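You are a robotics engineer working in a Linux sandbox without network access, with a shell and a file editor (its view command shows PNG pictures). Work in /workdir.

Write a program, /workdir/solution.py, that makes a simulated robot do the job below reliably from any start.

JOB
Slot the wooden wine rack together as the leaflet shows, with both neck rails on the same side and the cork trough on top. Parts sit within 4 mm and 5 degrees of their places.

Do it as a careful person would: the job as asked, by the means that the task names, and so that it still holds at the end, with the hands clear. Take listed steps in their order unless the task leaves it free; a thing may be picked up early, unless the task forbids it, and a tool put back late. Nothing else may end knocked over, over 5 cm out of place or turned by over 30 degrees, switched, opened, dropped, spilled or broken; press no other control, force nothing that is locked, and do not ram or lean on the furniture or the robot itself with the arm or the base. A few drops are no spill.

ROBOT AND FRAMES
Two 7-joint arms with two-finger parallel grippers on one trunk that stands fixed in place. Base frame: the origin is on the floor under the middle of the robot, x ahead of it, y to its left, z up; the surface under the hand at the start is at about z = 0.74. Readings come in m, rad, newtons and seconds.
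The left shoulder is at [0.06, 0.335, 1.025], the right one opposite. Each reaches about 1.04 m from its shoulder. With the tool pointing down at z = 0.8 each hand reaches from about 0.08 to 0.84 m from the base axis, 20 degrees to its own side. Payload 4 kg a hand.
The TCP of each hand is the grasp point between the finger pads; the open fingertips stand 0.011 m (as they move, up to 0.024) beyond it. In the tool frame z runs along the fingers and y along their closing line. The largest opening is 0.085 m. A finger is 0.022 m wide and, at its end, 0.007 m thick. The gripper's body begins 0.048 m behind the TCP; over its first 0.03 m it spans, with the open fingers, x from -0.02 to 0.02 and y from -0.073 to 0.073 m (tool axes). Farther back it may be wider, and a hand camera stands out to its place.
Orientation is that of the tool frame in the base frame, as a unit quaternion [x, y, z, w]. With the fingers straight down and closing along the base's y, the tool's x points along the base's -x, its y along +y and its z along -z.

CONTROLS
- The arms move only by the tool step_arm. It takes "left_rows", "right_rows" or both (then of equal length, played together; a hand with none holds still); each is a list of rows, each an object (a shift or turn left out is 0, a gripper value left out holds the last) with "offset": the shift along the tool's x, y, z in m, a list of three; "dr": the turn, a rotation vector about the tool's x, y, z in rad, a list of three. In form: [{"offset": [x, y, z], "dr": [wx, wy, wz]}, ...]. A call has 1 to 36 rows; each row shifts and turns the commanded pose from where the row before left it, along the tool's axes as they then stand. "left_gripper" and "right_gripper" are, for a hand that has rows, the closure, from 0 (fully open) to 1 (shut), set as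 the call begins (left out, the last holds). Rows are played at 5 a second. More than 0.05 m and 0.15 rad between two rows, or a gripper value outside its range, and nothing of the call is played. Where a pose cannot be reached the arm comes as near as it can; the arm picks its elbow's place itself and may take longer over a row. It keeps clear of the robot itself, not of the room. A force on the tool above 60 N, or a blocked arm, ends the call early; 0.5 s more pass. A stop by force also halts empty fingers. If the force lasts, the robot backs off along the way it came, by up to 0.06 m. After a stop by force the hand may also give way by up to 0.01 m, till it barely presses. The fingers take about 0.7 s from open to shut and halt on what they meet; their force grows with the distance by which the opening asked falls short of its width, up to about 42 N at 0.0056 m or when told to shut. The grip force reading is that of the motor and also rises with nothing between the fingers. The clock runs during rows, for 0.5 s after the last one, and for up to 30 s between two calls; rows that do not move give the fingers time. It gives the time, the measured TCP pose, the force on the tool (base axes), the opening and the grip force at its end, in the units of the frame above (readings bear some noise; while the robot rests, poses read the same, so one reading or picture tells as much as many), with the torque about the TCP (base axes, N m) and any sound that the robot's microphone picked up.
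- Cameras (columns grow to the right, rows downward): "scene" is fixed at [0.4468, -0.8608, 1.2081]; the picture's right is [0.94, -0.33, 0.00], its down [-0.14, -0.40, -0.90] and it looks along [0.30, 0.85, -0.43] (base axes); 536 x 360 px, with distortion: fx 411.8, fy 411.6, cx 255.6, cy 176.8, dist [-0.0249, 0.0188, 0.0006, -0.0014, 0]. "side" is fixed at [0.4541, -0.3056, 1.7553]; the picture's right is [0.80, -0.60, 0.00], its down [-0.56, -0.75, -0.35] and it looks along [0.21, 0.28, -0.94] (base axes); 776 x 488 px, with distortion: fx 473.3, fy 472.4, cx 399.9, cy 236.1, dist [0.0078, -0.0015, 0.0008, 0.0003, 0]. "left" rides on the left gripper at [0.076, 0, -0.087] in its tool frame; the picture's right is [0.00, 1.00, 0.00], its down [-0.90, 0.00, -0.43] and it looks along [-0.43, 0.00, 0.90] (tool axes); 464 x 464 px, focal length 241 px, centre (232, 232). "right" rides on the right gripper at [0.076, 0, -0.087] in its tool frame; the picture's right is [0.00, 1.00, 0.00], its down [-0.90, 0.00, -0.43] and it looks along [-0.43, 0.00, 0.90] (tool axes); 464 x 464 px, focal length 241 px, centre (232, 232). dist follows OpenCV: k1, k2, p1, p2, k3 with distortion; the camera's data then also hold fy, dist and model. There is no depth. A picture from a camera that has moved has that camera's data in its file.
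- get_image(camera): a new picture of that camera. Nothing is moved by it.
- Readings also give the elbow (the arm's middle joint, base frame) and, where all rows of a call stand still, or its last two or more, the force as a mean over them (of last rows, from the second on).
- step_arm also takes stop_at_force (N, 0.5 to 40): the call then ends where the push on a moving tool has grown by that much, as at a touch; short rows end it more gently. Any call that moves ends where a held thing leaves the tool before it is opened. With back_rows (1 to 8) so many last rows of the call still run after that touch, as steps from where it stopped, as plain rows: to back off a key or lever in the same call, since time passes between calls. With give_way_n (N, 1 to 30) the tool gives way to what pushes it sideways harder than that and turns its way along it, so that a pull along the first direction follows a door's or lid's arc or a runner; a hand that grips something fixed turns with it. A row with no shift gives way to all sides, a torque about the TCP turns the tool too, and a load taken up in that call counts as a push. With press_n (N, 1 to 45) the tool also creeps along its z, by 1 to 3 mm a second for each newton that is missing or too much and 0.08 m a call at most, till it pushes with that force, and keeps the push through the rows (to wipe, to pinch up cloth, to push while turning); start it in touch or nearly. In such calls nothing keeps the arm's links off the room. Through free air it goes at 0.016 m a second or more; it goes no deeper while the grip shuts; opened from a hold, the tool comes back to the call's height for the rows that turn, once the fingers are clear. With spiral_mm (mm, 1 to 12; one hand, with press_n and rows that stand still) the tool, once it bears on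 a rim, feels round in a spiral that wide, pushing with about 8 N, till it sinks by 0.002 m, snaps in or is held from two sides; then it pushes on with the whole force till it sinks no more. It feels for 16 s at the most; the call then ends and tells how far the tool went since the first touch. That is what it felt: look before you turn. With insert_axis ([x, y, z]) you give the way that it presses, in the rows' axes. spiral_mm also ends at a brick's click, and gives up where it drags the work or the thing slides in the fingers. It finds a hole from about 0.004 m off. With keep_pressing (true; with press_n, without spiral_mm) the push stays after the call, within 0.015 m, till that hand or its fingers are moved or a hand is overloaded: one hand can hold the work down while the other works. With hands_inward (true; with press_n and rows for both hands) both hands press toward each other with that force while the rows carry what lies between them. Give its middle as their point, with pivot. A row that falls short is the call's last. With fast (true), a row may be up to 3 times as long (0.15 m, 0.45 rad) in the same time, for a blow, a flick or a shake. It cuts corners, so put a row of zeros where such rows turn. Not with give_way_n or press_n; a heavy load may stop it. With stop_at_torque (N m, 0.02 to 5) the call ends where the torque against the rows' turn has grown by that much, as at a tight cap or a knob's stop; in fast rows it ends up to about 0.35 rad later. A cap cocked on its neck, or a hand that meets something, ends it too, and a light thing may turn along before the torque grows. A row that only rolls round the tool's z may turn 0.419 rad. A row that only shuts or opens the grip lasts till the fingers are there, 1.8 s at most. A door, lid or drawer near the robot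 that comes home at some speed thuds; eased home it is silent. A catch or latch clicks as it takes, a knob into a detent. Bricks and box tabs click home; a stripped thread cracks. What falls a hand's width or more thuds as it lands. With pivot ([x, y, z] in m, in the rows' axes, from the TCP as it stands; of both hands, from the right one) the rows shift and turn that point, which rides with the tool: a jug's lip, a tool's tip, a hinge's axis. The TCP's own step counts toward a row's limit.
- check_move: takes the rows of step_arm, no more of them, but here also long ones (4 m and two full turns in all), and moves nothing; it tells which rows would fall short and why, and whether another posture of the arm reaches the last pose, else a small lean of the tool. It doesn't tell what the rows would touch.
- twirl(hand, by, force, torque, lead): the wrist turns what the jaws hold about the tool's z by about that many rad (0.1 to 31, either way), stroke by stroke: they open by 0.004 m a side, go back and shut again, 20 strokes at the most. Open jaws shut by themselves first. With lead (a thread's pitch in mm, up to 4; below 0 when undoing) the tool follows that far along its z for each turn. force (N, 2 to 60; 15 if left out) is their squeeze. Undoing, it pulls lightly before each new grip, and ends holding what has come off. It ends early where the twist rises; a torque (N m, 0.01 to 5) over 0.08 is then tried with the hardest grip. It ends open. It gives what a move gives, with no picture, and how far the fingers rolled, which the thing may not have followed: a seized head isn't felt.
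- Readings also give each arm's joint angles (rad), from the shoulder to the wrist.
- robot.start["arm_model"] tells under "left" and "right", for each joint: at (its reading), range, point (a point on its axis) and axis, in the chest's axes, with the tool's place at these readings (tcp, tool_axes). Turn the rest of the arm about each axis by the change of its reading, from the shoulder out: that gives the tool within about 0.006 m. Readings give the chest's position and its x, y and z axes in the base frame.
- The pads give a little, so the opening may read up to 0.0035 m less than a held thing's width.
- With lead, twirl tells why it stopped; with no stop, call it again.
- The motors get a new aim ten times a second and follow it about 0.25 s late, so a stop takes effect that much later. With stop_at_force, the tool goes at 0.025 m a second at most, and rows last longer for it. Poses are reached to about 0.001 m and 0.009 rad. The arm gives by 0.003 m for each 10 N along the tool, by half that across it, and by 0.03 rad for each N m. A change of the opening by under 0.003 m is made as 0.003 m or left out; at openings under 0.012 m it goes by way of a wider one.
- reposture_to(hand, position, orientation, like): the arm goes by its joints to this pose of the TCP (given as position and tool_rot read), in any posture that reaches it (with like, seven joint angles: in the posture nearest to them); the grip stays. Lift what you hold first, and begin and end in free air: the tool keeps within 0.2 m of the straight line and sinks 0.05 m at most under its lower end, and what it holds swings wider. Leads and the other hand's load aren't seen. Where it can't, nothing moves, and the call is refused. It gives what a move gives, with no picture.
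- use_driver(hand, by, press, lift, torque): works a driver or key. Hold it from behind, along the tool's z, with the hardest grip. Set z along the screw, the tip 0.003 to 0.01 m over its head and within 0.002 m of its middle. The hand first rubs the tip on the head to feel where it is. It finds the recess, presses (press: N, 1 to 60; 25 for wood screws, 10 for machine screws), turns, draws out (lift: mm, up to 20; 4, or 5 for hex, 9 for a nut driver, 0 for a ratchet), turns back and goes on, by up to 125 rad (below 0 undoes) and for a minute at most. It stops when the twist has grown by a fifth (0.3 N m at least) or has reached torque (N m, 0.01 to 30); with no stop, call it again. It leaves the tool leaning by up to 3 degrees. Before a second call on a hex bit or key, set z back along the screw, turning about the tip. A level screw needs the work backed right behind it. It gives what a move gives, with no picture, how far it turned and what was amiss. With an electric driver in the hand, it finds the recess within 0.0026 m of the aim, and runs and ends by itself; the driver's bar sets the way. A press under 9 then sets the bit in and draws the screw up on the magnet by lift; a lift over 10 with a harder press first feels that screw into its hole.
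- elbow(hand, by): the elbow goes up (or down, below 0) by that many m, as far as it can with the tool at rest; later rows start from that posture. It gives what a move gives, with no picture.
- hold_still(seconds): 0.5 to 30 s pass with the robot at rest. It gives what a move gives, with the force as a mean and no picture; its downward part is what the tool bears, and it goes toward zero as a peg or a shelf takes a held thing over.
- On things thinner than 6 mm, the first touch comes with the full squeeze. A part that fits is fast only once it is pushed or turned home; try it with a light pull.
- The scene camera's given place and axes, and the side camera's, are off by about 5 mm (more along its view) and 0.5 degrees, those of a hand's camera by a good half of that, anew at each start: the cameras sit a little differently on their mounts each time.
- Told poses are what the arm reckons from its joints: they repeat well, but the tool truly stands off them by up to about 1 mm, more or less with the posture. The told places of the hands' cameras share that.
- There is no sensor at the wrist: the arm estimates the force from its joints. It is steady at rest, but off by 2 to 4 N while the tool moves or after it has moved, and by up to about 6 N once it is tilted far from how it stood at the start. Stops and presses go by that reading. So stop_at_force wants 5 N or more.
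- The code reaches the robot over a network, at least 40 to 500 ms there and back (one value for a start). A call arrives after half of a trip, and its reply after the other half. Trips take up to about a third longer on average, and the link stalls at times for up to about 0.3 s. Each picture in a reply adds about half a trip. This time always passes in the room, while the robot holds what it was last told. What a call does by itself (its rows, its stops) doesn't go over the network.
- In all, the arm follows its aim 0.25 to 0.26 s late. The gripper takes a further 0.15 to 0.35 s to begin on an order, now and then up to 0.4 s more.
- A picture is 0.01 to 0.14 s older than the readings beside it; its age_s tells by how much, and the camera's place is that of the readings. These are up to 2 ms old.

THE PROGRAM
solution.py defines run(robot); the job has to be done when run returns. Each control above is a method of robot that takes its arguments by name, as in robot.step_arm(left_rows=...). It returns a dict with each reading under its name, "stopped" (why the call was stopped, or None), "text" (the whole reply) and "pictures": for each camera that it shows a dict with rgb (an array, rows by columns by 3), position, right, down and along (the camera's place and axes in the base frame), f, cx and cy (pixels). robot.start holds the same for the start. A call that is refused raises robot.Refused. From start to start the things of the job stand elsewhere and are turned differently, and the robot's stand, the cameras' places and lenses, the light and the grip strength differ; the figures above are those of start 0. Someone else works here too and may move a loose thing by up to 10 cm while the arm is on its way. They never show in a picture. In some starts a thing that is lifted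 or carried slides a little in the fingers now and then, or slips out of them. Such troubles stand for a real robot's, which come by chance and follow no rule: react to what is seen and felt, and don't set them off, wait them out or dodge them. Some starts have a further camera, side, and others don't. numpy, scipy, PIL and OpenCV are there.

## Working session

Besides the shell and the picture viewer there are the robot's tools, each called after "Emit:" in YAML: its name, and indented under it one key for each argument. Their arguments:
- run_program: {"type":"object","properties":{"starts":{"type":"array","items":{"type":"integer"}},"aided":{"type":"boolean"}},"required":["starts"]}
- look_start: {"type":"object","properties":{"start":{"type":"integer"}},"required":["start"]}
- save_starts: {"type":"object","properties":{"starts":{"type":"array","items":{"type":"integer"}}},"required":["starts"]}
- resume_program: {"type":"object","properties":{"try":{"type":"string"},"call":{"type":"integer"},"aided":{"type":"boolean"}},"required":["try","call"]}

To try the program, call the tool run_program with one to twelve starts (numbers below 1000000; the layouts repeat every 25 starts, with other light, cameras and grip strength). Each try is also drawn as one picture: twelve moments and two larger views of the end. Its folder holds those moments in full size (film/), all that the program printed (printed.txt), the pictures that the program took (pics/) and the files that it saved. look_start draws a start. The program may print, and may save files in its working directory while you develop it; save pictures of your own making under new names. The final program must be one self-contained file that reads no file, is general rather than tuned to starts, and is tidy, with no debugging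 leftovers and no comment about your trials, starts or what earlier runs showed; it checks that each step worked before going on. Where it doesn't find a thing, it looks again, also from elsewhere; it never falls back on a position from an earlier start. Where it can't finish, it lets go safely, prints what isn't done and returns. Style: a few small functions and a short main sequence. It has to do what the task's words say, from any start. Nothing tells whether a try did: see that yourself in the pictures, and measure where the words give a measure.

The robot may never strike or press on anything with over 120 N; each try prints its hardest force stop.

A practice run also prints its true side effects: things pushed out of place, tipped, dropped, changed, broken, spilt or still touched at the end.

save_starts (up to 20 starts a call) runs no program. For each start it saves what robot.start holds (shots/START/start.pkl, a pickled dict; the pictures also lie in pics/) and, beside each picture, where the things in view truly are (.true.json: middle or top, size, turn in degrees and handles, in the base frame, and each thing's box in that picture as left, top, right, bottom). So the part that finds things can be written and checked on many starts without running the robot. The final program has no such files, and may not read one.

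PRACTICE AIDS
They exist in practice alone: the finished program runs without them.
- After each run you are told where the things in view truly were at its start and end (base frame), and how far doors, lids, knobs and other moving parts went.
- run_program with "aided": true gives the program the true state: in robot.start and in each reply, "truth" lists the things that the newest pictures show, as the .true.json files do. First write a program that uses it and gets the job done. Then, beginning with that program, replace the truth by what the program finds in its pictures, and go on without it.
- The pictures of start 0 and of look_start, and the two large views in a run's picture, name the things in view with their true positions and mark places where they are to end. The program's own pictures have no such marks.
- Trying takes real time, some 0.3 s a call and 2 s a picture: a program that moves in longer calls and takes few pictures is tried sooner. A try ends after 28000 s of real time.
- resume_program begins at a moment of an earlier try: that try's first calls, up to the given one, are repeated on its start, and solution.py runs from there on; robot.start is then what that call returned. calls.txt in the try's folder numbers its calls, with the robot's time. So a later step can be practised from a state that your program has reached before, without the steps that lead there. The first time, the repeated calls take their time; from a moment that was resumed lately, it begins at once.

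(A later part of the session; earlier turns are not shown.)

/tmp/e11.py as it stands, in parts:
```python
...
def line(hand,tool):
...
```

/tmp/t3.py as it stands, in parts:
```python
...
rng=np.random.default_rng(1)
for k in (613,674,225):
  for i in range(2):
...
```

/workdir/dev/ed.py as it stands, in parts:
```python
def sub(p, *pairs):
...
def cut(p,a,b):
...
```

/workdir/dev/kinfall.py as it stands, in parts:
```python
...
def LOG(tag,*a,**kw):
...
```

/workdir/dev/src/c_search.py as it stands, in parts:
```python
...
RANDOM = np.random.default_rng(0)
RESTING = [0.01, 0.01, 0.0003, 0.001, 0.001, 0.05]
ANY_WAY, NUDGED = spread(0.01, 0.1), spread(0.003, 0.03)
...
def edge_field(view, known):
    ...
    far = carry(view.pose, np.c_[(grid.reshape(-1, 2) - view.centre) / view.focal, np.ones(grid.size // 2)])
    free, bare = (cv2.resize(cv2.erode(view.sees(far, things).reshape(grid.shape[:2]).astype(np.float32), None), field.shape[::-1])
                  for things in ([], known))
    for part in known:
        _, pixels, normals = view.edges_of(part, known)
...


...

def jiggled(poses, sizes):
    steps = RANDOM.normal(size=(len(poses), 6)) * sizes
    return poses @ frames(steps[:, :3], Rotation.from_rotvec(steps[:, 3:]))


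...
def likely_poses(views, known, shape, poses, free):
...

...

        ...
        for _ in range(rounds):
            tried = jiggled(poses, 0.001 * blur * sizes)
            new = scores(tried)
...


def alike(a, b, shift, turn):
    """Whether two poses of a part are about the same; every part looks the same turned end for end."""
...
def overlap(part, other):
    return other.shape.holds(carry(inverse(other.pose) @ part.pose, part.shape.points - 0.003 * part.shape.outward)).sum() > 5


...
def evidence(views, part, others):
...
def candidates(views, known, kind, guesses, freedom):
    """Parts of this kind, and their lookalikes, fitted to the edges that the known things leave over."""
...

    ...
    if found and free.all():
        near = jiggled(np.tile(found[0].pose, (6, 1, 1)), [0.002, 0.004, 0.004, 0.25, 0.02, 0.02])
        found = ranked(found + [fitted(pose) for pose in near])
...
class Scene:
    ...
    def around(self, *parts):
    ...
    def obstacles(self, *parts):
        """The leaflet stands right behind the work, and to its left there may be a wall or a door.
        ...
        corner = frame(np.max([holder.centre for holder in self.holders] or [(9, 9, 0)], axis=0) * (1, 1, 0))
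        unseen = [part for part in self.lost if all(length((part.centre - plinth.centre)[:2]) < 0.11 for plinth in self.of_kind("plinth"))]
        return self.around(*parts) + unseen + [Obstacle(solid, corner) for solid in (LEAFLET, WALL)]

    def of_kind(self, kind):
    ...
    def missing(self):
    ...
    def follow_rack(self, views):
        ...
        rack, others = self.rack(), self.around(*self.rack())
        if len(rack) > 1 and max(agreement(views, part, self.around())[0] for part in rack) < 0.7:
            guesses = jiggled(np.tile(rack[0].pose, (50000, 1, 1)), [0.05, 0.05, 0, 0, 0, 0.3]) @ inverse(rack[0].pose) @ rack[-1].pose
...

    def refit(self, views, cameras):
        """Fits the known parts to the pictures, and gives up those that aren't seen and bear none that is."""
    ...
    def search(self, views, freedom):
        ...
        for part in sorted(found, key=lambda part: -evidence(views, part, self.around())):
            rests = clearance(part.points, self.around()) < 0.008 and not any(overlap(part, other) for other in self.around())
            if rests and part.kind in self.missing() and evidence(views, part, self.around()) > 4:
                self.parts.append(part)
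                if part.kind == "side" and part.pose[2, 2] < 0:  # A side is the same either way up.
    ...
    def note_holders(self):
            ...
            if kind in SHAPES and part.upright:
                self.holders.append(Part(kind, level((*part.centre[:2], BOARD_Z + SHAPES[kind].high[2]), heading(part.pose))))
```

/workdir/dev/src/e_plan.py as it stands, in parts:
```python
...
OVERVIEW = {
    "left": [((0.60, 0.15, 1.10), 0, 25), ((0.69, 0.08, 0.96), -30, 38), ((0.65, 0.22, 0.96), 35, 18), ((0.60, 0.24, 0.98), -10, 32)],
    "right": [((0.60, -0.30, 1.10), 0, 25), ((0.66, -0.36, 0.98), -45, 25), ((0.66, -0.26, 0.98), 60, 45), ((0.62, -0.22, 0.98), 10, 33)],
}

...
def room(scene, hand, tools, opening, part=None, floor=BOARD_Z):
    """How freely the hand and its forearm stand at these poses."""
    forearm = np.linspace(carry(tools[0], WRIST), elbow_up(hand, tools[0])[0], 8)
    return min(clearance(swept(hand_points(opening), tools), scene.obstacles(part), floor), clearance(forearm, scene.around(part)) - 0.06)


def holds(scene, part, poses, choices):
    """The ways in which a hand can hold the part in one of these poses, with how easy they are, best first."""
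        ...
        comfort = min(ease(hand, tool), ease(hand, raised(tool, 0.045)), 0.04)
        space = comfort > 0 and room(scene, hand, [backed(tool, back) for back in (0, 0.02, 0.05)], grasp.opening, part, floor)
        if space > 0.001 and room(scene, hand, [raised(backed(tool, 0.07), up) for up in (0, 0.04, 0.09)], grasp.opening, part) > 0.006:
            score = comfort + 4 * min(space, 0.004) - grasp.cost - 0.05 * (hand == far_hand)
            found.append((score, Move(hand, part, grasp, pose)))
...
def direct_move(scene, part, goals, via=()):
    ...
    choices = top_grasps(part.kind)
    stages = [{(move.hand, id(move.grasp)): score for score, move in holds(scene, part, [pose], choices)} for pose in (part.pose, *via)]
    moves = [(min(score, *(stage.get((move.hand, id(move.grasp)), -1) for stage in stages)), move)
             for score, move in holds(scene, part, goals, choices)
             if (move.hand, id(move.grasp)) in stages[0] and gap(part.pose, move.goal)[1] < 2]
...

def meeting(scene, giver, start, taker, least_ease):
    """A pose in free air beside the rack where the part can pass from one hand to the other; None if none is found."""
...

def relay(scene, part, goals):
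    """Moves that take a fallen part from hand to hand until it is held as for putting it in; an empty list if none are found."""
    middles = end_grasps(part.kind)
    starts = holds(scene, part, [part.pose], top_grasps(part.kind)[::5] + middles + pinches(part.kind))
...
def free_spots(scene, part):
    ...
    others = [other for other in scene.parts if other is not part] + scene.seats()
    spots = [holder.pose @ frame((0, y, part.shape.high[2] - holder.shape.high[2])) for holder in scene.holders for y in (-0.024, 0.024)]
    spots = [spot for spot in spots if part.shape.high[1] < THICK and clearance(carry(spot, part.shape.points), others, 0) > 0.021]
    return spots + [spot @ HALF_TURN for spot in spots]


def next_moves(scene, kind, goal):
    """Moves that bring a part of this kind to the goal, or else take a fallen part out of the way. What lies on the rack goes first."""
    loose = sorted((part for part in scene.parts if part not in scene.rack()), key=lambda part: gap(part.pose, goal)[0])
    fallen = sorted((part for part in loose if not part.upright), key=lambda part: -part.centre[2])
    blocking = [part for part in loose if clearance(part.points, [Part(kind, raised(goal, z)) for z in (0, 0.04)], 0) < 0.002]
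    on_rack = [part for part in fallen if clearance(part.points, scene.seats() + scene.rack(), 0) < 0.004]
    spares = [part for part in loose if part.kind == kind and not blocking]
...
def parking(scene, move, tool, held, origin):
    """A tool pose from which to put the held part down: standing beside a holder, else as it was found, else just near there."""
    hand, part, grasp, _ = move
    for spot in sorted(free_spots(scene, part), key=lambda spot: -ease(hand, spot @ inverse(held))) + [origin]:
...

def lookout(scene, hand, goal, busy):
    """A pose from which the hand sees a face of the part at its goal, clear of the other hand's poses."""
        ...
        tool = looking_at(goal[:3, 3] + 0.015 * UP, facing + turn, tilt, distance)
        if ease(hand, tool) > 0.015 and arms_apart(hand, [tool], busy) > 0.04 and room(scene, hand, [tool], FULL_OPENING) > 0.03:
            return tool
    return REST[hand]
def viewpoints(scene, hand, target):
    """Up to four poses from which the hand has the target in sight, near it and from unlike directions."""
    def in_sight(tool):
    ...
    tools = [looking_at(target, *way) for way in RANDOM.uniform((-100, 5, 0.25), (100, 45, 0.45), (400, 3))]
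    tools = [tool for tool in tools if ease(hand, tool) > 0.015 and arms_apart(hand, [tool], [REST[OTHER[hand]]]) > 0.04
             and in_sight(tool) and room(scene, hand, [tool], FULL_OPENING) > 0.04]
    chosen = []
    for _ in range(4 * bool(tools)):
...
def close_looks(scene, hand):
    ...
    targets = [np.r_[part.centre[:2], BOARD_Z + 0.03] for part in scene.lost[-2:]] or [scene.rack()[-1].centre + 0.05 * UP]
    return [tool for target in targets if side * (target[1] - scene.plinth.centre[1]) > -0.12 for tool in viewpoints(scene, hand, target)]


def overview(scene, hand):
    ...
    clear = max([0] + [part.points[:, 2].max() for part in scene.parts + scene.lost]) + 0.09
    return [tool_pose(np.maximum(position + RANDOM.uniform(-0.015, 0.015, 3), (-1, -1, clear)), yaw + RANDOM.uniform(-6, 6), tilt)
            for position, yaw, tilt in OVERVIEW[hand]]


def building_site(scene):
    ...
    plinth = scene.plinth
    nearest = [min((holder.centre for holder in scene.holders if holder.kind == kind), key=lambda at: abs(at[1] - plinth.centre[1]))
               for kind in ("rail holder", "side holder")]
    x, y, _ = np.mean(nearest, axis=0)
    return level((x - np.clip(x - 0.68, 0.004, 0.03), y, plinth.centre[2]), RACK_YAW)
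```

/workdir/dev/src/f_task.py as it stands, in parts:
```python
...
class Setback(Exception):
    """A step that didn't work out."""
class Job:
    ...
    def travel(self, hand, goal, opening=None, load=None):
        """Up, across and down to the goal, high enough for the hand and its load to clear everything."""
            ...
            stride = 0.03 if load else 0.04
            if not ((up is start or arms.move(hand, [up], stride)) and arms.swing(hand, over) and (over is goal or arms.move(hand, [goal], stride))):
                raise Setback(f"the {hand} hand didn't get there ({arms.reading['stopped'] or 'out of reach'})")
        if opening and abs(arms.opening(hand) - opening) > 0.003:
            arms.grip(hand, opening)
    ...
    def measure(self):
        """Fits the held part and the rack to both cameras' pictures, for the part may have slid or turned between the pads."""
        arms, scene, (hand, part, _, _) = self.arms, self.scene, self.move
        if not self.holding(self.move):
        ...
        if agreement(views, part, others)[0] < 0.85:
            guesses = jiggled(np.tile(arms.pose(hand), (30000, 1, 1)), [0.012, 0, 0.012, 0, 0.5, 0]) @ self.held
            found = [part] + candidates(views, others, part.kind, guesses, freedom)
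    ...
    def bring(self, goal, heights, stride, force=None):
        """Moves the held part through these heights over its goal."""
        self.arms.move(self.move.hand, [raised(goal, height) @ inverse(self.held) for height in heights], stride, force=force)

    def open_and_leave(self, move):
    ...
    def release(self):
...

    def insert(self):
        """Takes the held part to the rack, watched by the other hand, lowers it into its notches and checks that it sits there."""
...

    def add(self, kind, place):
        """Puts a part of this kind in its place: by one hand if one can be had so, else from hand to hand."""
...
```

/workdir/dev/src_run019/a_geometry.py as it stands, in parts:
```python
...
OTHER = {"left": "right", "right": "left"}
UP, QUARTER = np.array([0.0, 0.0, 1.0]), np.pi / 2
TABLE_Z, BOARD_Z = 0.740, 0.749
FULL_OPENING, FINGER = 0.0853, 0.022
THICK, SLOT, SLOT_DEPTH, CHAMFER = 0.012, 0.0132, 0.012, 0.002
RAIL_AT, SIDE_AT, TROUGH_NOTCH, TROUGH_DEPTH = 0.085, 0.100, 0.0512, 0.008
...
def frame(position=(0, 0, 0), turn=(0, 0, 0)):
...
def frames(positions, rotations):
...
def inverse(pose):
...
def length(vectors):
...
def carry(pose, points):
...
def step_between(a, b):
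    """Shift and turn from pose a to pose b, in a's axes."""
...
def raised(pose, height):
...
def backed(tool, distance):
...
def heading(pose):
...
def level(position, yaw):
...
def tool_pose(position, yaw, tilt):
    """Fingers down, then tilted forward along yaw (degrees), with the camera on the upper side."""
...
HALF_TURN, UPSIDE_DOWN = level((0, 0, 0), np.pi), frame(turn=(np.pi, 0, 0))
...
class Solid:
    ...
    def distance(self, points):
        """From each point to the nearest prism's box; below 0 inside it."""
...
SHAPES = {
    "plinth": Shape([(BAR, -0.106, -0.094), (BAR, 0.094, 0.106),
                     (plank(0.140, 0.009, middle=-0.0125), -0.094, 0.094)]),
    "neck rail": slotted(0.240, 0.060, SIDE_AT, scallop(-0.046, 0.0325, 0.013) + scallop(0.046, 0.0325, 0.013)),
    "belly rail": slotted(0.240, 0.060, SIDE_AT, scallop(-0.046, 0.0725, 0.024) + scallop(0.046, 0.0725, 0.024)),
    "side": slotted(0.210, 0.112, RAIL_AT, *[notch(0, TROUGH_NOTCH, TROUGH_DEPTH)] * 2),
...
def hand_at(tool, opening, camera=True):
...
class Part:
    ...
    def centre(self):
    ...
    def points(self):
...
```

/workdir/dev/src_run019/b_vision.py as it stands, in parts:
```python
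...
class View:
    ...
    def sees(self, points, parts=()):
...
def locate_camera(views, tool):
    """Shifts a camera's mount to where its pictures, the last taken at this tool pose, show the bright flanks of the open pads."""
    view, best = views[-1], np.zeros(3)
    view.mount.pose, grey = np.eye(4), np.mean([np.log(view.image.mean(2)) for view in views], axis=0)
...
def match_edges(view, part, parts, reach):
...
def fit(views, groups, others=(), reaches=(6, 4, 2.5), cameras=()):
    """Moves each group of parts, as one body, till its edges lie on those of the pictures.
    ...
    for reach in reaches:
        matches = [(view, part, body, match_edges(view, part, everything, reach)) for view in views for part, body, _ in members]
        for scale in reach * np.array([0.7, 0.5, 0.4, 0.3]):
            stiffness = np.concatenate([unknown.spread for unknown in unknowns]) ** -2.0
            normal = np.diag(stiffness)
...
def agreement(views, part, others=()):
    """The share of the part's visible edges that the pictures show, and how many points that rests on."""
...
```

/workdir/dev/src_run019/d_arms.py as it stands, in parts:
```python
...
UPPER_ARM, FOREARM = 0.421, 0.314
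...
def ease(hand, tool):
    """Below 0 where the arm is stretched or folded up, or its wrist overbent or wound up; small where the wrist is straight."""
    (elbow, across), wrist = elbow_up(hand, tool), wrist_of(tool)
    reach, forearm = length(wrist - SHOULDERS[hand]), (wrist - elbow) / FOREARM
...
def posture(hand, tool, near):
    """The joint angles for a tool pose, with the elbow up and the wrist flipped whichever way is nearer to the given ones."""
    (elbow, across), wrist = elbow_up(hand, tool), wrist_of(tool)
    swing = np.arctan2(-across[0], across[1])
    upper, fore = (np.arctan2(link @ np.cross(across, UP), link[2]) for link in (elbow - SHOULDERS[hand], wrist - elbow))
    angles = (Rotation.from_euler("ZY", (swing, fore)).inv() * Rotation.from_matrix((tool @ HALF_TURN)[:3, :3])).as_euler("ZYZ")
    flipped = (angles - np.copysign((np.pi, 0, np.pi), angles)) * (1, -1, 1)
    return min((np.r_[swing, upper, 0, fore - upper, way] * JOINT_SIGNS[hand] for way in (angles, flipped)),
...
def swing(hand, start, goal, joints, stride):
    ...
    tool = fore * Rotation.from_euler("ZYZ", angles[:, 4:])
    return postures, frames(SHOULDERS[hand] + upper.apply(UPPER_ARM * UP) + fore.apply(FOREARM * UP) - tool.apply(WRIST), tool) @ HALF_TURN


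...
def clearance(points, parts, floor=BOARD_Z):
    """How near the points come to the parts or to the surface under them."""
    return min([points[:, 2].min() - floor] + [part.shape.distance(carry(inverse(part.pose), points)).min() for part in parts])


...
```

```bash
cd /workdir; cat > /tmp/e3.py <<'E'
exec(open('/workdir/dev/ed.py').read())
sub('b_vision.py',
('''    """Shifts a camera's mount to where its pictures, the last taken at this tool pose, show the bright flanks of the open pads."""
''','''    """Shifts a camera's mount to where its pictures show the bright flanks of the open pads.
    tool is the hand's pose in the last of them."""
'''),
('''        matches = [(view, part, body, match_edges(view, part, everything, reach)) for view in views for part, body, _ in members]
''','''        matches = [(view, part, body, match_edges(view, part, everything, reach))
                   for view in views for part, body, _ in members]
'''))
sub('c_search.py',
('''    free, bare = (cv2.resize(cv2.erode(view.sees(far, things).reshape(grid.shape[:2]).astype(np.float32), None), field.shape[::-1])
                  for things in ([], known))
''','''    masks = (view.sees(far, things).reshape(grid.shape[:2]).astype(np.float32) for things in ([], known))
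    free, bare = (cv2.resize(cv2.erode(mask, None), field.shape[::-1]) for mask in masks)
'''),
('''    return other.shape.holds(carry(inverse(other.pose) @ part.pose, part.shape.points - 0.003 * part.shape.outward)).sum() > 5
''','''    core = part.shape.points - 0.003 * part.shape.outward
    return other.shape.holds(carry(inverse(other.pose) @ part.pose, core)).sum() > 5
'''),
('''        unseen = [part for part in self.lost if all(length((part.centre - plinth.centre)[:2]) < 0.11 for plinth in self.of_kind("plinth"))]
''','''        unseen = [part for part in self.lost
                  if all(length((part.centre - plinth.centre)[:2]) < 0.11 for plinth in self.of_kind("plinth"))]
'''),
(cut('c_search.py','        if len(rack) > 1 and max(agreement','    def refit'),
'''        if len(rack) < 2 or max(agreement(views, part, self.around())[0] for part in rack) >= 0.7:
            return
        plinth, newest = rack[0], rack[-1]
        plinths = jiggled(plinth.pose, [0.05, 0.05, 0, 0, 0, 0.3], 50000)
        found = candidates(views, others, newest.kind, plinths @ inverse(plinth.pose) @ newest.pose, RESTING)
        racks = [[Part(part.kind, twin.pose @ inverse(newest.pose) @ part.pose) for part in rack] for twin in [newest] + found]
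        best = max(racks, key=lambda parts: sum(evidence(views, part, parts + others) for part in parts))
        for part, moved in zip(rack, best):
            part.pose = moved.pose

'''),
('''def jiggled(poses, sizes):
    steps = RANDOM.normal(size=(len(poses), 6)) * sizes
''','''def jiggled(poses, sizes, count):
    """So many poses, each a random step from the given one, or from one of as many given ones."""
    steps = RANDOM.normal(size=(count, 6)) * sizes
'''),
('jiggled(poses, 0.001 * blur * sizes)','jiggled(poses, 0.001 * blur * sizes, len(poses))'),
('jiggled(np.tile(found[0].pose, (6, 1, 1)), [0.002, 0.004, 0.004, 0.25, 0.02, 0.02])','jiggled(found[0].pose, [0.002, 0.004, 0.004, 0.25, 0.02, 0.02], 6)'),
('''            rests = clearance(part.points, self.around()) < 0.008 and not any(overlap(part, other) for other in self.around())
            if rests and part.kind in self.missing() and evidence(views, part, self.around()) > 4:
''','''            known = self.around()
            rests = clearance(part.points, known) < 0.008 and not any(overlap(part, other) for other in known)
            if rests and part.kind in self.missing() and evidence(views, part, known) > 4:
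'''),
('''                self.holders.append(Part(kind, level((*part.centre[:2], BOARD_Z + SHAPES[kind].high[2]), heading(part.pose))))
''','''                centre = (*part.centre[:2], BOARD_Z + SHAPES[kind].high[2])
                self.holders.append(Part(kind, level(centre, heading(part.pose))))
'''))
sub('d_arms.py',
('''    """Below 0 where the arm is stretched or folded up, or its wrist overbent or wound up; small where the wrist is straight."""
''','''    """Below 0 where the arm is stretched or folded up, or its wrist overbent or wound up; small for a straight wrist."""
'''),
('''    """The joint angles for a tool pose, with the elbow up and the wrist flipped whichever way is nearer to the given ones."""
''','''    """The joint angles for a tool pose: the elbow up, and the wrist flipped whichever way is nearer to the given ones."""
'''),
('''    angles = (Rotation.from_euler("ZY", (swing, fore)).inv() * Rotation.from_matrix((tool @ HALF_TURN)[:3, :3])).as_euler("ZYZ")
''','''    forearm = Rotation.from_euler("ZY", (swing, fore))
    angles = (forearm.inv() * Rotation.from_matrix((tool @ HALF_TURN)[:3, :3])).as_euler("ZYZ")
'''),
('''    return postures, frames(SHOULDERS[hand] + upper.apply(UPPER_ARM * UP) + fore.apply(FOREARM * UP) - tool.apply(WRIST), tool) @ HALF_TURN
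''','''    wrists = SHOULDERS[hand] + upper.apply(UPPER_ARM * UP) + fore.apply(FOREARM * UP)
    return postures, frames(wrists - tool.apply(WRIST), tool) @ HALF_TURN
'''),
('''    return min([points[:, 2].min() - floor] + [part.shape.distance(carry(inverse(part.pose), points)).min() for part in parts])
''','''    gaps = [part.shape.distance(carry(inverse(part.pose), points)).min() for part in parts]
    return min(gaps + [points[:, 2].min() - floor])
'''))
sub('e_plan.py',
('(0.69, 0.08, 0.96), -30, 38), ','(0.69, 0.08, 0.96), -30, 38),\n             '),
('(0.66, -0.36, 0.98), -45, 25), ','(0.66, -0.36, 0.98), -45, 25),\n              '),
('''    return min(clearance(swept(hand_points(opening), tools), scene.obstacles(part), floor), clearance(forearm, scene.around(part)) - 0.06)
''','''    return min(clearance(swept(hand_points(opening), tools), scene.obstacles(part), floor),
               clearance(forearm, scene.around(part)) - 0.06)
'''),
(cut('e_plan.py','        space = comfort > 0 and room','            score = comfort'),
'''        if comfort <= 0:
            continue
        space = room(scene, hand, [backed(tool, back) for back in (0, 0.02, 0.05)], grasp.opening, part, floor)
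        descent = [raised(backed(tool, 0.07), height) for height in (0, 0.04, 0.09)]
        if space > 0.001 and room(scene, hand, descent, grasp.opening, part) > 0.006:
'''),
('''    stages = [{(move.hand, id(move.grasp)): score for score, move in holds(scene, part, [pose], choices)} for pose in (part.pose, *via)]
''','''    stages = [{(move.hand, id(move.grasp)): score for score, move in holds(scene, part, [pose], choices)}
              for pose in (part.pose, *via)]
'''),
(cut('e_plan.py','def meeting(','def relay('),
'''def detour(hand, start, goal):
    """By how much the hand's swing is longer than the straight line."""
    places = swing(hand, start, goal, 0, 0.3)[1][:, :3, 3]
    return length(np.diff(places, axis=0)).sum() - length(places[-1] - places[0])


def can_join(scene, pose, move, other):
    """Whether a hand can come to the part in this pose, and leave it, while the other hand holds it."""
    hand, tool = move.hand, pose @ move.grasp.pose
    ready = backed(tool, 0.1)
    things = scene.obstacles(move.part) + [Part(move.part.kind, pose), hand_at(pose @ other.grasp.pose, other.grasp.opening)]
    return (room(scene, hand, [tool, ready], FULL_OPENING, move.part) > 0.02
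            and arms_apart(hand, [tool], [REST[other.hand]]) > 0.02
            and route(hand, REST[hand], ready, 0, hand_points(FULL_OPENING)[::3], things)[1] > 0.018)


def meeting(scene, giver, start, taker, least_ease, count=30000):
    """A pose in free air beside the rack where the part can pass from one hand to the other; None if none is found."""
    part, grasp, things = giver.part, giver.grasp.pose, scene.obstacles(giver.part)
    side = np.sign(part.centre[1] - scene.plinth.centre[1])
    places = scene.plinth.centre + RANDOM.uniform((-0.08, 0.1, 0.15), (0.02, 0.25, 0.4), (count, 3)) * (1, side, 1)
    poses = frames(places, Rotation.from_quat(RANDOM.normal(size=(count, 4))))
    poses = poses[(poses @ grasp)[:, 2, 2] < -0.1]
    comfort = np.min([ease(move.hand, backed(poses @ move.grasp.pose, back))
                      for move in (giver, taker) for back in (0, 0.1)], axis=0)
    options = []
    for pose, score in list(zip(poses[comfort > least_ease], comfort[comfort > least_ease]))[:60]:
        wide = detour(giver.hand, start @ grasp, pose @ grasp) + detour(taker.hand, REST[taker.hand], pose @ taker.grasp.pose)
        if wide < 0.45 and clearance(carry(pose, part.shape.points), things) > 0.04:
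            options.append((min(score, 0.04) - 0.05 * wide - 0.05 * pose[2, 3], pose))
    loaded = np.vstack([hand_points(giver.grasp.width), carry(inverse(grasp), part.shape.points)])[::3]
    for _, pose in sorted(options, key=lambda option: -option[0])[:15]:
        if (can_join(scene, pose, giver, taker) and can_join(scene, pose, taker, giver)
                and route(giver.hand, start @ grasp, pose @ grasp, 0, loaded, things)[1] > 0.018):
            return pose
    return None


'''),
('''    """Moves that take a fallen part from hand to hand until it is held as for putting it in; an empty list if none are found."""
''','''    """Moves that take a fallen part from hand to hand until it is held as for putting it in; an empty list if none."""
'''),
(cut('e_plan.py','    spots = [holder.pose @ frame','    return spots +'),
'''    spots = [holder.pose @ frame((0, y, part.shape.high[2] - holder.shape.high[2]))
             for holder in scene.holders for y in (-0.024, 0.024) if part.shape.high[1] < THICK]
    spots = [spot for spot in spots if clearance(carry(spot, part.shape.points), others, 0) > 0.021]
'''),
('''    """Moves that bring a part of this kind to the goal, or else take a fallen part out of the way. What lies on the rack goes first."""
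''','''    """Moves that bring a part of this kind to the goal, or else take a fallen part out of the way.
    What lies on the rack goes first."""
'''),
('''    blocking = [part for part in loose if clearance(part.points, [Part(kind, raised(goal, z)) for z in (0, 0.04)], 0) < 0.002]
''','''    way_in = [Part(kind, raised(goal, height)) for height in (0, 0.04)]
    blocking = [part for part in loose if clearance(part.points, way_in, 0) < 0.002]
'''),
('''    """A tool pose from which to put the held part down: standing beside a holder, else as it was found, else just near there."""
''','''    """A tool pose from which to put the held part down: beside a holder, else as it was found, else just near there."""
'''),
('''        if ease(hand, tool) > 0.015 and arms_apart(hand, [tool], busy) > 0.04 and room(scene, hand, [tool], FULL_OPENING) > 0.03:
''','''        if free_to_look(scene, hand, tool, busy, 0.03):
'''),
('''def lookout(scene''','''def free_to_look(scene, hand, tool, other_tools, margin):
    return (ease(hand, tool) > 0.015 and arms_apart(hand, [tool], other_tools) > 0.04
            and room(scene, hand, [tool], FULL_OPENING) > margin)


def lookout(scene'''),
('''    tools = [tool for tool in tools if ease(hand, tool) > 0.015 and arms_apart(hand, [tool], [REST[OTHER[hand]]]) > 0.04
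             and in_sight(tool) and room(scene, hand, [tool], FULL_OPENING) > 0.04]
''','''    tools = [tool for tool in tools if in_sight(tool) and free_to_look(scene, hand, tool, [REST[OTHER[hand]]], 0.04)]
'''),
('''    return [tool for target in targets if side * (target[1] - scene.plinth.centre[1]) > -0.12 for tool in viewpoints(scene, hand, target)]
''','''    near = [target for target in targets if side * (target[1] - scene.plinth.centre[1]) > -0.12]
    return [tool for target in near for tool in viewpoints(scene, hand, target)]
'''),
('''    return [tool_pose(np.maximum(position + RANDOM.uniform(-0.015, 0.015, 3), (-1, -1, clear)), yaw + RANDOM.uniform(-6, 6), tilt)
            for position, yaw, tilt in OVERVIEW[hand]]
''','''    return [tool_pose(np.maximum(position + RANDOM.uniform(-0.015, 0.015, 3), (-1, -1, clear)),
                      yaw + RANDOM.uniform(-6, 6), tilt) for position, yaw, tilt in OVERVIEW[hand]]
'''),
('''    nearest = [min((holder.centre for holder in scene.holders if holder.kind == kind), key=lambda at: abs(at[1] - plinth.centre[1]))
               for kind in ("rail holder", "side holder")]
''','''    rows = ([holder.centre for holder in scene.holders if holder.kind == kind] for kind in ("rail holder", "side holder"))
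    nearest = [min(row, key=lambda centre: abs(centre[1] - plinth.centre[1])) for row in rows]
'''))
sub('f_task.py',
('''            if not ((up is start or arms.move(hand, [up], stride)) and arms.swing(hand, over) and (over is goal or arms.move(hand, [goal], stride))):
''','''            if not ((up is start or arms.move(hand, [up], stride)) and arms.swing(hand, over)
                    and (over is goal or arms.move(hand, [goal], stride))):
'''),
('''        """Fits the held part and the rack to both cameras' pictures, for the part may have slid or turned between the pads."""
''','''        """Fits the held part and the rack to both cameras' pictures, for the part may have slid between the pads."""
'''),
('jiggled(np.tile(arms.pose(hand), (30000, 1, 1)), [0.012, 0, 0.012, 0, 0.5, 0])','jiggled(arms.pose(hand), [0.012, 0, 0.012, 0, 0.5, 0], 30000)'),
('''        self.arms.move(self.move.hand, [raised(goal, height) @ inverse(self.held) for height in heights], stride, force=force)
''','''        path = [raised(goal, height) @ inverse(self.held) for height in heights]
        self.arms.move(self.move.hand, path, stride, force=force)
'''),
(cut('f_task.py','    def insert(self):','    def add(self'),
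'''    def lower(self, place, engaged):
        """Lines the held part up over its place on the rack and lowers it, measuring it anew before each stroke."""
        arms, scene, (hand, part, _, _) = self.arms, self.scene, self.move
        for stroke in range(9):
            views, goal = self.measure(), scene.plinth.pose @ place
            LOG("stroke", stroke=stroke, off=step_between(goal, part.pose), rack=[round(evidence(views, other, scene.around()), 1) for other in scene.rack(part)])
            if max(evidence(views, other, scene.around()) for other in scene.rack(part)) < 2:
                raise Setback("the rack isn't where it was")
            if alike(goal, part.pose, 0.0025, 0.04):
                return
            if stroke % 2:
                self.bring(goal, [engaged + 0.001, -0.0005], 0.002, force=12)
                if 0.003 < (arms.pose(hand) @ self.held)[2, 3] - goal[2, 3] < SLOT_DEPTH + 0.003:
                    arms.feel_down(hand)
            else:
                arms.move(hand, [raised(arms.aims[hand], max(goal[2, 3] + engaged + 0.018 - part.centre[2], 0))], 0.01)
                self.bring(goal, [engaged + 0.018, engaged + 0.004], 0.005)
        raise Setback(f"the {part.kind} doesn't go in")

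    def insert(self):
        """Takes the held part to the rack, watched by the other hand, slots it in and checks that it sits there."""
        arms, scene, (hand, part, grasp, goal) = self.arms, self.scene, self.move
        place, engaged = inverse(scene.plinth.pose) @ goal, TROUGH_DEPTH if part.kind == "trough" else 2 * SLOT_DEPTH
        hover = raised(goal, engaged + 0.022) @ inverse(self.held)
        busy = arms.sweep(hand, hover) + [goal @ grasp.pose]
        with suppress(Setback):
            self.travel(OTHER[hand], lookout(scene, OTHER[hand], goal, busy), FULL_OPENING)
        self.travel(hand, hover, load=part)
        self.lower(place, engaged)
        rack = scene.rack(part)
        self.release()
        views = [arms.look(hand), arms.look(OTHER[hand])]
        fit(views, [([part], NUDGED), (rack, RESTING)], scene.around(), (4, 3, 2.5), [views[1].wobble])
        LOG("seated", [part] + rack, views, scene.around(), off=step_between(scene.plinth.pose @ place, part.pose))
        if part not in scene.rack() or agreement(views, part, scene.around())[0] < 0.55:
            raise Setback(f"the {part.kind} doesn't sit in its place")

'''))
E
python3 /tmp/e3.py && awk 'length>125 && !/^ *LOG\(/ {print FILENAME":"FNR": "length}' dev/src/[a-f]_*.py; python3 dev/build.py dev; (python3 dev/kin.py 12 6 > /tmp/k1.txt 2>&1 &) ; python3 dev/kinfall.py 011_start7:3 013_start18:4 > /tmp/k2.txt 2>&1; sed -i 's/^for k in (613,674,225)/for k in (674,)/' /tmp/t3.py; python3 /tmp/t3.py; cat /tmp/k1.txt /tmp/k2.txt | cut -c1-160
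```

```text
dev/src/c_search.py:206: 127
dev/src/e_plan.py:130: 126
1475 lines
    [('plin', [677, -147, 768], 60)] 2 ['side', 'neck rail', 'belly rail', 'trough'] 9s
    [('plin', [599, -111, 767], 88)] 4 ['side', 'neck rail', 'belly rail', 'trough'] 14s
    [('plin', [678, -148, 767], 60)] 9 [] 0s
    [('plin', [678, -148, 767], 60)] 9 [] 7s
    [('plin', [678, -148, 767], 60)] 9 [] 0s
    [('plin', [678, -148, 767], 60)] 9 [] 6s
12 The rack is together.
   calls 211 near=0.018 stretch=0.016 arms=0.064 L=[0.29, 0.33, 0.29, 0.29, 0.29, 0.29, 0.29, 0.29, 0.4] mw=1 58s
6 The rack is together.
   calls 213 near=0.015 stretch=0.005 arms=0.057 L=[0.29, 0.33, 0.29, 0.29, 0.29, 0.29, 0.29, 0.29, 0.4] mw=1 47s
011_start7:3 ['belly rail', 'neck rail'] [] relay ['l', 'r', 'l'] 7s relay ['l', 'r', 'l'] 17s The rack is together.
   calls 201 near=0.013 stretch=0.016 j=[1.09, 1.16, 0.0, 2.0, 1.02, 1.62, 2.37] ey=0.326 rep=107 arms=-0.026 x=0.774 34s
013_start18:4 ['side', 'side'] [] relay ['r', 'l', 'r'] 8s relay ['r', 'l', 'r'] 49s The rack is together.
   calls 187 near=0.018 stretch=0.026 j=[1.17, 0.95, 0.0, 1.98, 1.21, 1.89, 2.31] ey=0.331 rep=105 arms=0.015 x=0.769 58s
```

```bash
cd /workdir; rm -rf dev/src_run020; cp -r dev/src dev/src_run020; tail -1 solution.py
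```

```text
INJECT = 0
```

Emit:
run_program:
  starts: [200,204,206,208,211,213]

```text
start 200: the program ran to its end; ended at 703 s after 353 calls; force stops 0; side effects: none; picture: runs/020_start200/film.png
truly, at the start (base frame, m): rack plinth middle [0.718, -0.031, 0.766], turned -92.0 degrees; neck rail middle [0.693, 0.145, 0.779], turned -2.0 degrees; belly rail middle [0.696, 0.265, 0.779], turned -2.0 degrees; rack side middle [0.684, -0.2, 0.805], turned -2.0 degrees; rack side middle [0.683, -0.248, 0.805], turned -2.0 degrees; neck rail middle [0.694, 0.205, 0.779], turned -2.0 degrees; belly rail middle [0.698, 0.325, 0.779], turned -2.0 degrees; rack side middle [0.681, -0.296, 0.805], turned -2.0 degrees; rack side middle [0.68, -0.344, 0.805], turned -2.0 degrees; cork trough middle [0.679, -0.401, 0.761], turned -2.0 degrees; door lever middle [0.339, 0.572, 1.021], turned to -0.0 degrees (shut 0.0, open 40.0); blue work board middle [0.698, -0.03, 0.752], turned -92.0 degrees
truly, at the end (base frame, m): rack plinth middle [0.679, -0.028, 0.766], turned -30.0 degrees; neck rail middle [0.722, 0.046, 0.789], turned -30.0 degrees; belly rail middle [0.637, -0.101, 0.789], turned -30.0 degrees; rack side middle [0.766, -0.077, 0.851], turned 60.0 degrees; rack side middle [0.593, 0.022, 0.851], turned 60.0 degrees; neck rail middle [0.722, 0.046, 0.913], turned -30.0 degrees; belly rail middle [0.637, -0.101, 0.913], turned -30.0 degrees; rack side middle [0.766, -0.077, 0.975], turned 60.0 degrees; rack side middle [0.593, 0.023, 0.975], turned 60.0 degrees; cork trough middle [0.679, -0.027, 1.035], turned -30.0 degrees; door lever middle [0.339, 0.572, 1.021], turned to -0.0 degrees (shut 0.0, open 40.0)
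truly, parts that move: door lever turns from 0 (shut) to 40 (open) degrees: -0 at the start, -0 to -0 on the way, -0 at the end
#61 Setback: the left hand didn't get there (stopped in row 3 (left hand): the held thing left the tool; the commanded pose is now the measured one)
#353 The rack is together.
#353 real 1163 cpu 171

start 204: the program ran to its end; ended at 666 s after 317 calls; force stops 0; side effects: none; picture: runs/020_start204/film.png
truly, at the start (base frame, m): rack plinth middle [0.758, -0.105, 0.766], turned -93.0 degrees; neck rail middle [0.739, 0.071, 0.779], turned -3.0 degrees; belly rail middle [0.746, 0.191, 0.779], turned -3.0 degrees; rack side middle [0.719, -0.273, 0.805], turned -3.0 degrees; rack side middle [0.716, -0.321, 0.805], turned -3.0 degrees; neck rail middle [0.742, 0.131, 0.779], turned -3.0 degrees; belly rail middle [0.749, 0.251, 0.779], turned -3.0 degrees; rack side middle [0.713, -0.369, 0.805], turned -3.0 degrees; rack side middle [0.71, -0.417, 0.805], turned -3.0 degrees; cork trough middle [0.707, -0.474, 0.761], turned -3.0 degrees; blue work board middle [0.739, -0.104, 0.752], turned -93.0 degrees
truly, at the end (base frame, m): rack plinth middle [0.698, -0.102, 0.766], turned -30.0 degrees; neck rail middle [0.74, -0.028, 0.789], turned -30.0 degrees; belly rail middle [0.656, -0.176, 0.789], turned -30.0 degrees; rack side middle [0.784, -0.152, 0.851], turned 60.0 degrees; rack side middle [0.611, -0.053, 0.851], turned 60.0 degrees; neck rail middle [0.74, -0.028, 0.913], turned -30.0 degrees; belly rail middle [0.656, -0.176, 0.913], turned -30.0 degrees; rack side middle [0.785, -0.151, 0.975], turned 60.0 degrees; rack side middle [0.611, -0.052, 0.975], turned 60.0 degrees; cork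 trough middle [0.698, -0.102, 1.035], turned -30.0 degrees; door lever middle [0.389, 0.572, 1.021], turned to -0.0 degrees (shut 0.0, open 40.0)
truly, parts that move: door lever turns from 0 (shut) to 40 (open) degrees: -0 at the start, -0 to -0 on the way, -0 at the end
#317 The rack is together.
#317 real 1138 cpu 158

start 206: the program ran to its end; ended at 610 s after 310 calls; force stops 0; side effects: none; picture: runs/020_start206/film.png
truly, at the start (base frame, m): rack plinth middle [0.756, 0.027, 0.766], turned -105.0 degrees; neck rail middle [0.724, 0.176, 0.779], turned -1.0 degrees; belly rail middle [0.725, 0.296, 0.779], turned -1.0 degrees; rack side middle [0.72, -0.169, 0.805], turned -1.0 degrees; rack side middle [0.72, -0.217, 0.805], turned -1.0 degrees; neck rail middle [0.725, 0.236, 0.779], turned -1.0 degrees; belly rail middle [0.726, 0.356, 0.779], turned -1.0 degrees; rack side middle [0.719, -0.265, 0.805], turned -1.0 degrees; rack side middle [0.719, -0.313, 0.805], turned -1.0 degrees; cork trough middle [0.718, -0.37, 0.761], turned -1.0 degrees; blue work board middle [0.732, 0.001, 0.752], turned -91.0 degrees; door lever middle [0.389, 0.622, 1.021], turned to -0.0 degrees (shut 0.0, open 40.0)
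truly, at the end (base frame, m): rack plinth middle [0.693, 0.005, 0.766], turned 150.0 degrees; neck rail middle [0.736, 0.078, 0.789], turned -30.0 degrees; belly rail middle [0.65, -0.069, 0.789], turned -30.0 degrees; rack side middle [0.779, -0.046, 0.851], turned 60.0 degrees; rack side middle [0.607, 0.055, 0.851], turned 60.0 degrees; neck rail middle [0.736, 0.078, 0.913], turned -30.0 degrees; belly rail middle [0.65, -0.068, 0.913], turned -30.0 degrees; rack side middle [0.779, -0.045, 0.975], turned 60.0 degrees; rack side middle [0.607, 0.055, 0.975], turned 60.0 degrees; cork trough middle [0.692, 0.005, 1.035], turned -30.0 degrees; door lever middle [0.389, 0.622, 1.021], turned to -0.0 degrees (shut 0.0, open 40.0)
truly, parts that move: door lever turns from 0 (shut) to 40 (open) degrees: -0 at the start, -0 to -0 on the way, -0 at the end
#310 The rack is together.
#310 real 1025 cpu 148

start 208: the program ran to its end; ended at 792 s after 408 calls; force stops 0; side effects: none; picture: runs/020_start208/film.png
truly, at the start (base frame, m): rack plinth middle [0.718, 0.014, 0.766], turned -89.0 degrees; neck rail middle [0.686, 0.189, 0.779], turned 1.0 degrees; belly rail middle [0.684, 0.309, 0.779], turned 1.0 degrees; rack side middle [0.691, -0.156, 0.805], turned 1.0 degrees; rack side middle [0.691, -0.204, 0.805], turned 1.0 degrees; neck rail middle [0.685, 0.249, 0.779], turned 1.0 degrees; belly rail middle [0.683, 0.369, 0.779], turned 1.0 degrees; rack side middle [0.692, -0.252, 0.805], turned 1.0 degrees; rack side middle [0.693, -0.3, 0.805], turned 1.0 degrees; cork trough middle [0.718, -0.388, 0.761], turned 14.0 degrees; blue work board middle [0.698, 0.014, 0.752], turned -89.0 degrees
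truly, at the end (base frame, m): rack plinth middle [0.679, 0.016, 0.766], turned -30.0 degrees; neck rail middle [0.722, 0.09, 0.789], turned -30.0 degrees; belly rail middle [0.637, -0.058, 0.789], turned -30.0 degrees; rack side middle [0.766, -0.033, 0.851], turned 60.0 degrees; rack side middle [0.593, 0.066, 0.851], turned 60.0 degrees; neck rail middle [0.722, 0.09, 0.913], turned -30.0 degrees; belly rail middle [0.637, -0.058, 0.913], turned -30.0 degrees; rack side middle [0.766, -0.033, 0.975], turned 60.0 degrees; rack side middle [0.593, 0.066, 0.975], turned 60.0 degrees; cork trough middle [0.68, 0.016, 1.035], turned -30.0 degrees
truly, parts that move: door lever turns from 0 (shut) to 40 (open) degrees: -0 at the start, -0 to -0 on the way, -0 at the end
#83 Setback: the left hand didn't get there (stopped in row 4 (left hand): the held thing left the tool; the commanded pose is now the measured one)
#227 Setback: the left hand didn't get there (stopped (left hand): the held thing left the tool; the commanded pose is now the measured one)
#408 The rack is together.
#408 real 1317 cpu 192

start 211: the program ran to its end; ended at 1086 s after 505 calls; force stops 0; side effects: none; picture: runs/020_start211/film.png
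truly, at the start (base frame, m): rack plinth middle [0.707, -0.076, 0.766], turned -92.0 degrees; neck rail middle [0.683, 0.1, 0.779], turned -2.0 degrees; belly rail middle [0.688, 0.22, 0.779], turned -2.0 degrees; rack side middle [0.67, -0.245, 0.805], turned -2.0 degrees; rack side middle [0.668, -0.293, 0.805], turned -2.0 degrees; neck rail middle [0.686, 0.16, 0.779], turned -2.0 degrees; belly rail middle [0.69, 0.28, 0.779], turned -2.0 degrees; rack side middle [0.667, -0.341, 0.805], turned -2.0 degrees; rack side middle [0.665, -0.389, 0.805], turned -2.0 degrees; cork trough middle [0.695, -0.481, 0.76], turned 17.0 degrees; blue work board middle [0.687, -0.075, 0.752], turned -92.0 degrees; door lever middle [0.339, 0.572, 1.021], turned to -0.0 degrees (shut 0.0, open 40.0)
truly, at the end (base frame, m): rack plinth middle [0.672, -0.072, 0.766], turned -30.0 degrees; neck rail middle [0.714, 0.001, 0.789], turned -30.0 degrees; belly rail middle [0.63, -0.146, 0.789], turned -30.0 degrees; rack side middle [0.759, -0.122, 0.851], turned 60.0 degrees; rack side middle [0.585, -0.023, 0.851], turned 60.0 degrees; neck rail middle [0.714, 0.002, 0.913], turned -30.0 degrees; belly rail middle [0.63, -0.146, 0.913], turned 150.0 degrees; rack side middle [0.758, -0.122, 0.975], turned 60.0 degrees; rack side middle [0.585, -0.022, 0.975], turned 61.0 degrees; cork trough middle [0.671, -0.072, 1.035], turned -30.0 degrees; door lever middle [0.339, 0.572, 1.021], turned to -0.0 degrees (shut 0.0, open 40.0)
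truly, parts that move: door lever turns from 0 (shut) to 40 (open) degrees: -0 at the start, -0 to -0 on the way, -0 at the end
#141 Setback: the right hand didn't get there (stopped in row 4 (right hand): the held thing left the tool; the commanded pose is now the measured one)
#208 Setback: the left hand didn't get there (stopped in row 5 (left hand): the held thing left the tool; the commanded pose is now the measured one)
#265 Setback: the left hand didn't get there (stopped in row 5 (left hand): the held thing left the tool; the commanded pose is now the measured one)
#432 Setback: the trough isn't where it was
#505 The rack is together.
#505 real 1604 cpu 291

start 213: the program ran to its end; ended at 719 s after 356 calls; force stops 0; side effects: none; picture: runs/020_start213/film.png
truly, at the start (base frame, m): rack plinth middle [0.791, -0.037, 0.766], turned 6.0 degrees; neck rail middle [0.728, 0.106, 0.779], turned 0.0 degrees; belly rail middle [0.727, 0.226, 0.779], turned 0.0 degrees; rack side middle [0.728, -0.239, 0.805], turned 0.0 degrees; rack side middle [0.728, -0.287, 0.805], turned 0.0 degrees; neck rail middle [0.728, 0.166, 0.779], turned 0.0 degrees; belly rail middle [0.727, 0.286, 0.779], turned 0.0 degrees; rack side middle [0.728, -0.335, 0.805], turned 0.0 degrees; rack side middle [0.728, -0.383, 0.805], turned 0.0 degrees; cork trough middle [0.773, -0.464, 0.761], turned -175.0 degrees
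truly, at the end (base frame, m): rack plinth middle [0.698, -0.067, 0.766], turned -30.0 degrees; neck rail middle [0.741, 0.007, 0.789], turned -30.0 degrees; belly rail middle [0.655, -0.14, 0.789], turned -30.0 degrees; rack side middle [0.784, -0.117, 0.851], turned 60.0 degrees; rack side middle [0.612, -0.016, 0.851], turned 60.0 degrees; neck rail middle [0.741, 0.007, 0.913], turned -30.0 degrees; belly rail middle [0.655, -0.14, 0.913], turned -30.0 degrees; rack side middle [0.785, -0.117, 0.975], turned 60.0 degrees; rack side middle [0.612, -0.016, 0.975], turned 60.0 degrees; cork trough middle [0.698, -0.066, 1.035], turned 150.0 degrees; door lever middle [0.389, 0.572, 1.021], turned to -0.0 degrees (shut 0.0, open 40.0)
truly, parts that move: door lever turns from 0 (shut) to 40 (open) degrees: -0 at the start, -0 to -0 on the way, -0 at the end
#42 Setback: the plinth isn't where it was
#356 The rack is together.
#356 real 1188 cpu 209
```

```bash
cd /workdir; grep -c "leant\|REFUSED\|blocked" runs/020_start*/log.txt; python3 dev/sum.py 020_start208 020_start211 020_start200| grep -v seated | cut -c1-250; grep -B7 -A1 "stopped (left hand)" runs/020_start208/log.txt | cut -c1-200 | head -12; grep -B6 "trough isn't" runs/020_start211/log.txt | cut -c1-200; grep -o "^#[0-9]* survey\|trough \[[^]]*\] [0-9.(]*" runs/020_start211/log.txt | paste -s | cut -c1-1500
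```

```text
runs/020_start200/log.txt:0
runs/020_start204/log.txt:0
runs/020_start206/log.txt:0
runs/020_start208/log.txt:0
runs/020_start211/log.txt:0
runs/020_start213/log.txt:0
== 020_start208
#38 survey trough [719.9 -389.7 760.2|13.8 -0.1 0.1] 0.64(2196) missing=[]
    Setback: the left hand didn't get there (stopped in row 4 (left hand): the held thing left the tool; the commanded pose is now the measured one)
#108 survey missing=[]
    Setback: the left hand didn't get there (stopped (left hand): the held thing left the tool; the commanded pose is now the measured one)
#236 survey side [693.8 -300.5 806.6|0.8 0.0 0.0] 0.00(0)/0.90(269) side [692.8 -252.8 806.3|0.8 0.0 -0.1] 0.00(0)/0.83(286) trough [720.2 -391.0 760.8|13.8 -0.1 0.1] 0.00(0)/0.82(544) belly rail [701.2 149.1 789.3|-16.6 3.5 6.0] 0.89(360)/0.00(0) mi
#236 plan moves=[('left', [-.113, .017, .041, 1.927, 1.927, -.516]), ('right', [.096, -.0, .017, -.0, -2.094, -.0]), ('left', [-.003, .0, .013, 3.035, -.0, .813])]
#381 survey trough [718.4 -389.0 762.7|-166.1 2.2 -9.5] 0.86(2740) missing=[]
    The rack is together.
== 020_start211
#38 survey trough [695.2 -481.1 761.3|-162.8 2.6 -7.1] 0.73(2014) missing=[]
    Setback: the right hand didn't get there (stopped in row 4 (right hand): the held thing left the tool; the commanded pose is now the measured on
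#170 survey trough [695.6 -481.3 761.0|-162.8 2.5 -7.1] 0.78(1398) missing=[]
    Setback: the left hand didn't get there (stopped in row 5 (left hand): the held thing left the tool; the commanded pose is now the measured one)
#234 survey trough [693.9 -476.4 761.6|-162.9 2.8 -6.6] 0.63(546) missing=[]
    Setback: the left hand didn't get there (stopped in row 5 (left hand): the held thing left the tool; the commanded pose is now the measured one)
#289 survey trough [694.7 -476.3 761.5|-162.9 2.8 -6.3] 0.64(546) belly rail [692.0 255.5 768.1|178.0 -0.1 -90.0] 0.94(1789) missing=[]
#289 plan moves=[('left', [-.012, -.017, .0, .274, -2.082, -2.082]), ('right', [.087, -.0, .021, -.0, -2.443, -.0]), ('left', [-.003, .0, .013, 3.035, -.0, .813])]
#428 survey trough [695.4 -481.5 761.4|-162.9 2.5 -7.2] 0.84(2765) missing=[]
    Setback: the trough isn't where it was
#455 survey missing=[]
#474 survey trough [703.3 -548.5 757.6|-145.9 1.7 -2.7] 0.69(2802) missing=[]
    The rack is together.
== 020_start200
#38 survey missing=[]
    Setback: the left hand didn't get there (stopped in row 3 (left hand): the held thing left the tool; the commanded pose is now the measured one)
#88 survey missing=[]
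#323 survey missing=[]
    The rack is together.
  222 t429 step l n3 [675.9 368.5 836.1|0.7 -14.8 -179.7] F[1.5, 0.6, -0.8] o24.0 g0 e[0.35, 0.35, 1.33] j[-0.0, 0.6, 0.1]
  223 t431 step l n10 [687.4 368.7 792.8|0.7 -14.8 -179.7] F[2.0, -0.5, -0.3] o24.0 g0 e[0.38, 0.36, 1.3] j[-0.0, 0.6, 0.1]
  224 t433 step l n1 [687.2 368.6 793.0|0.7 -14.9 -179.9] F[1.9, -0.8, 0.2] o12.0 g38 e[0.38, 0.36, 1.3] j[-0.0, 0.6, 0.1]
#224 route up=0.0 down=0.0 nearest=0.103
  225 t435 repo r n0 [542.2 -220.0 1015.4|59.9 -43.9 179.9] F[0.2, 2.0, -2.2] o85.2 g0 e[0.18, -0.36, 1.42] j[-1.0, 0.9, 1.9]
#225 route up=0.225 down=0.045 nearest=0.032
  226 t438 step l n9 [687.7 369.2 1018.1|0.7 -14.8 -179.7] F[2.4, 0.5, -2.4] o12.0 g38 e[0.3, 0.35, 1.37] j[-0.0, 1.1, 0.1]
  227 t440 repo l n0 [696.3 116.6 1020.1|-17.4 -14.8 179.8] F[-1.7, -4.9, -0.6] o0.0 g30 e[0.33, 0.25, 1.34] j[0.0, 1.2, -0.0]stopped (left hand): the held thing left the tool; the commanded pose is n
PRINT Setback: the left hand didn't get there (stopped (left hand): the held thing left the tool; the commanded pose is now the measured one)
  228 t441 step l n1 [699.9 128.8 1019.9|-16.5 -14.8 -179.7] F[0.5, 2.0, -1.4] o24.0 g0 e[0.33, 0.25, 1.34] j[0.0, 1.2, -0.0]
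#428 route up=0.0 down=0.0 nearest=0.056
  429 t902 repo r n0 [656.7 -438.9 1012.6|11.8 -23.0 -172.2] F[0.0, 0.7, 0.9] o85.3 g0 e[0.26, -0.41, 1.38] j[-0.4, 1.0, 0.7]
  430 t904 repo r n0 [667.9 -500.6 838.1|13.8 -27.3 -171.8] F[-0.5, 0.7, 0.2] o85.3 g0 e[0.33, -0.48, 1.32] j[-0.7, 0.7, 1.2]
  431 t905 step r n1 [667.8 -500.5 838.0|13.8 -27.3 -171.8] F[-0.5, 0.8, 0.2] o61.9 g0 e[0.33, -0.48, 1.32] j[-0.7, 0.7, 1.2]
#432 confirm trough [695.4 -482.0 762.4|-162.8 2.4 -7.2] 0.12(486)
#432 confirm trough [695.7 -481.6 762.7|-162.6 2.5 -7.3] 0.11(486)
PRINT Setback: the trough isn't where it was
#38 survey	trough [695.2 -481.1 761.3|-162.8 2.6 -7.1] 0.73(2014	#170 survey	trough [695.6 -481.3 761.0|-162.8 2.5 -7.1] 0.78(1398	#234 survey	trough [693.9 -476.4 761.6|-162.9 2.8 -6.6] 0.63(546	#289 survey	trough [694.7 -476.3 761.5|-162.9 2.8 -6.3] 0.64(546	#428 survey	trough [695.4 -481.5 761.4|-162.9 2.5 -7.2] 0.84(2765	trough [695.4 -482.0 762.4|-162.8 2.4 -7.2] 0.12(486	trough [695.7 -481.6 762.7|-162.6 2.5 -7.3] 0.11(486	#455 survey	trough [710.8 -543.4 758.0|-145.9 1.9 -2.9] 0.78(2693	#474 survey	trough [703.3 -548.5 757.6|-145.9 1.7 -2.7] 0.69(2802	trough [701.5 -549.7 757.6|-145.9 1.8 -2.9] 0.72(474	trough [701.6 -549.6 757.6|-145.8 1.7 -2.9] 0.71(474	trough [682.7 -77.9 1060.1|150.2 0.0 -0.2] 0.96(373	trough [671.1 -72.4 1047.8|150.2 -0.1 -0.1] 0.94(374	trough [671.1 -72.3 1036.1|150.2 -0.1 0.0] 0.97(374	trough [670.6 -72.1 1036.2|150.1 -0.1 0.4] 0.83(523
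```

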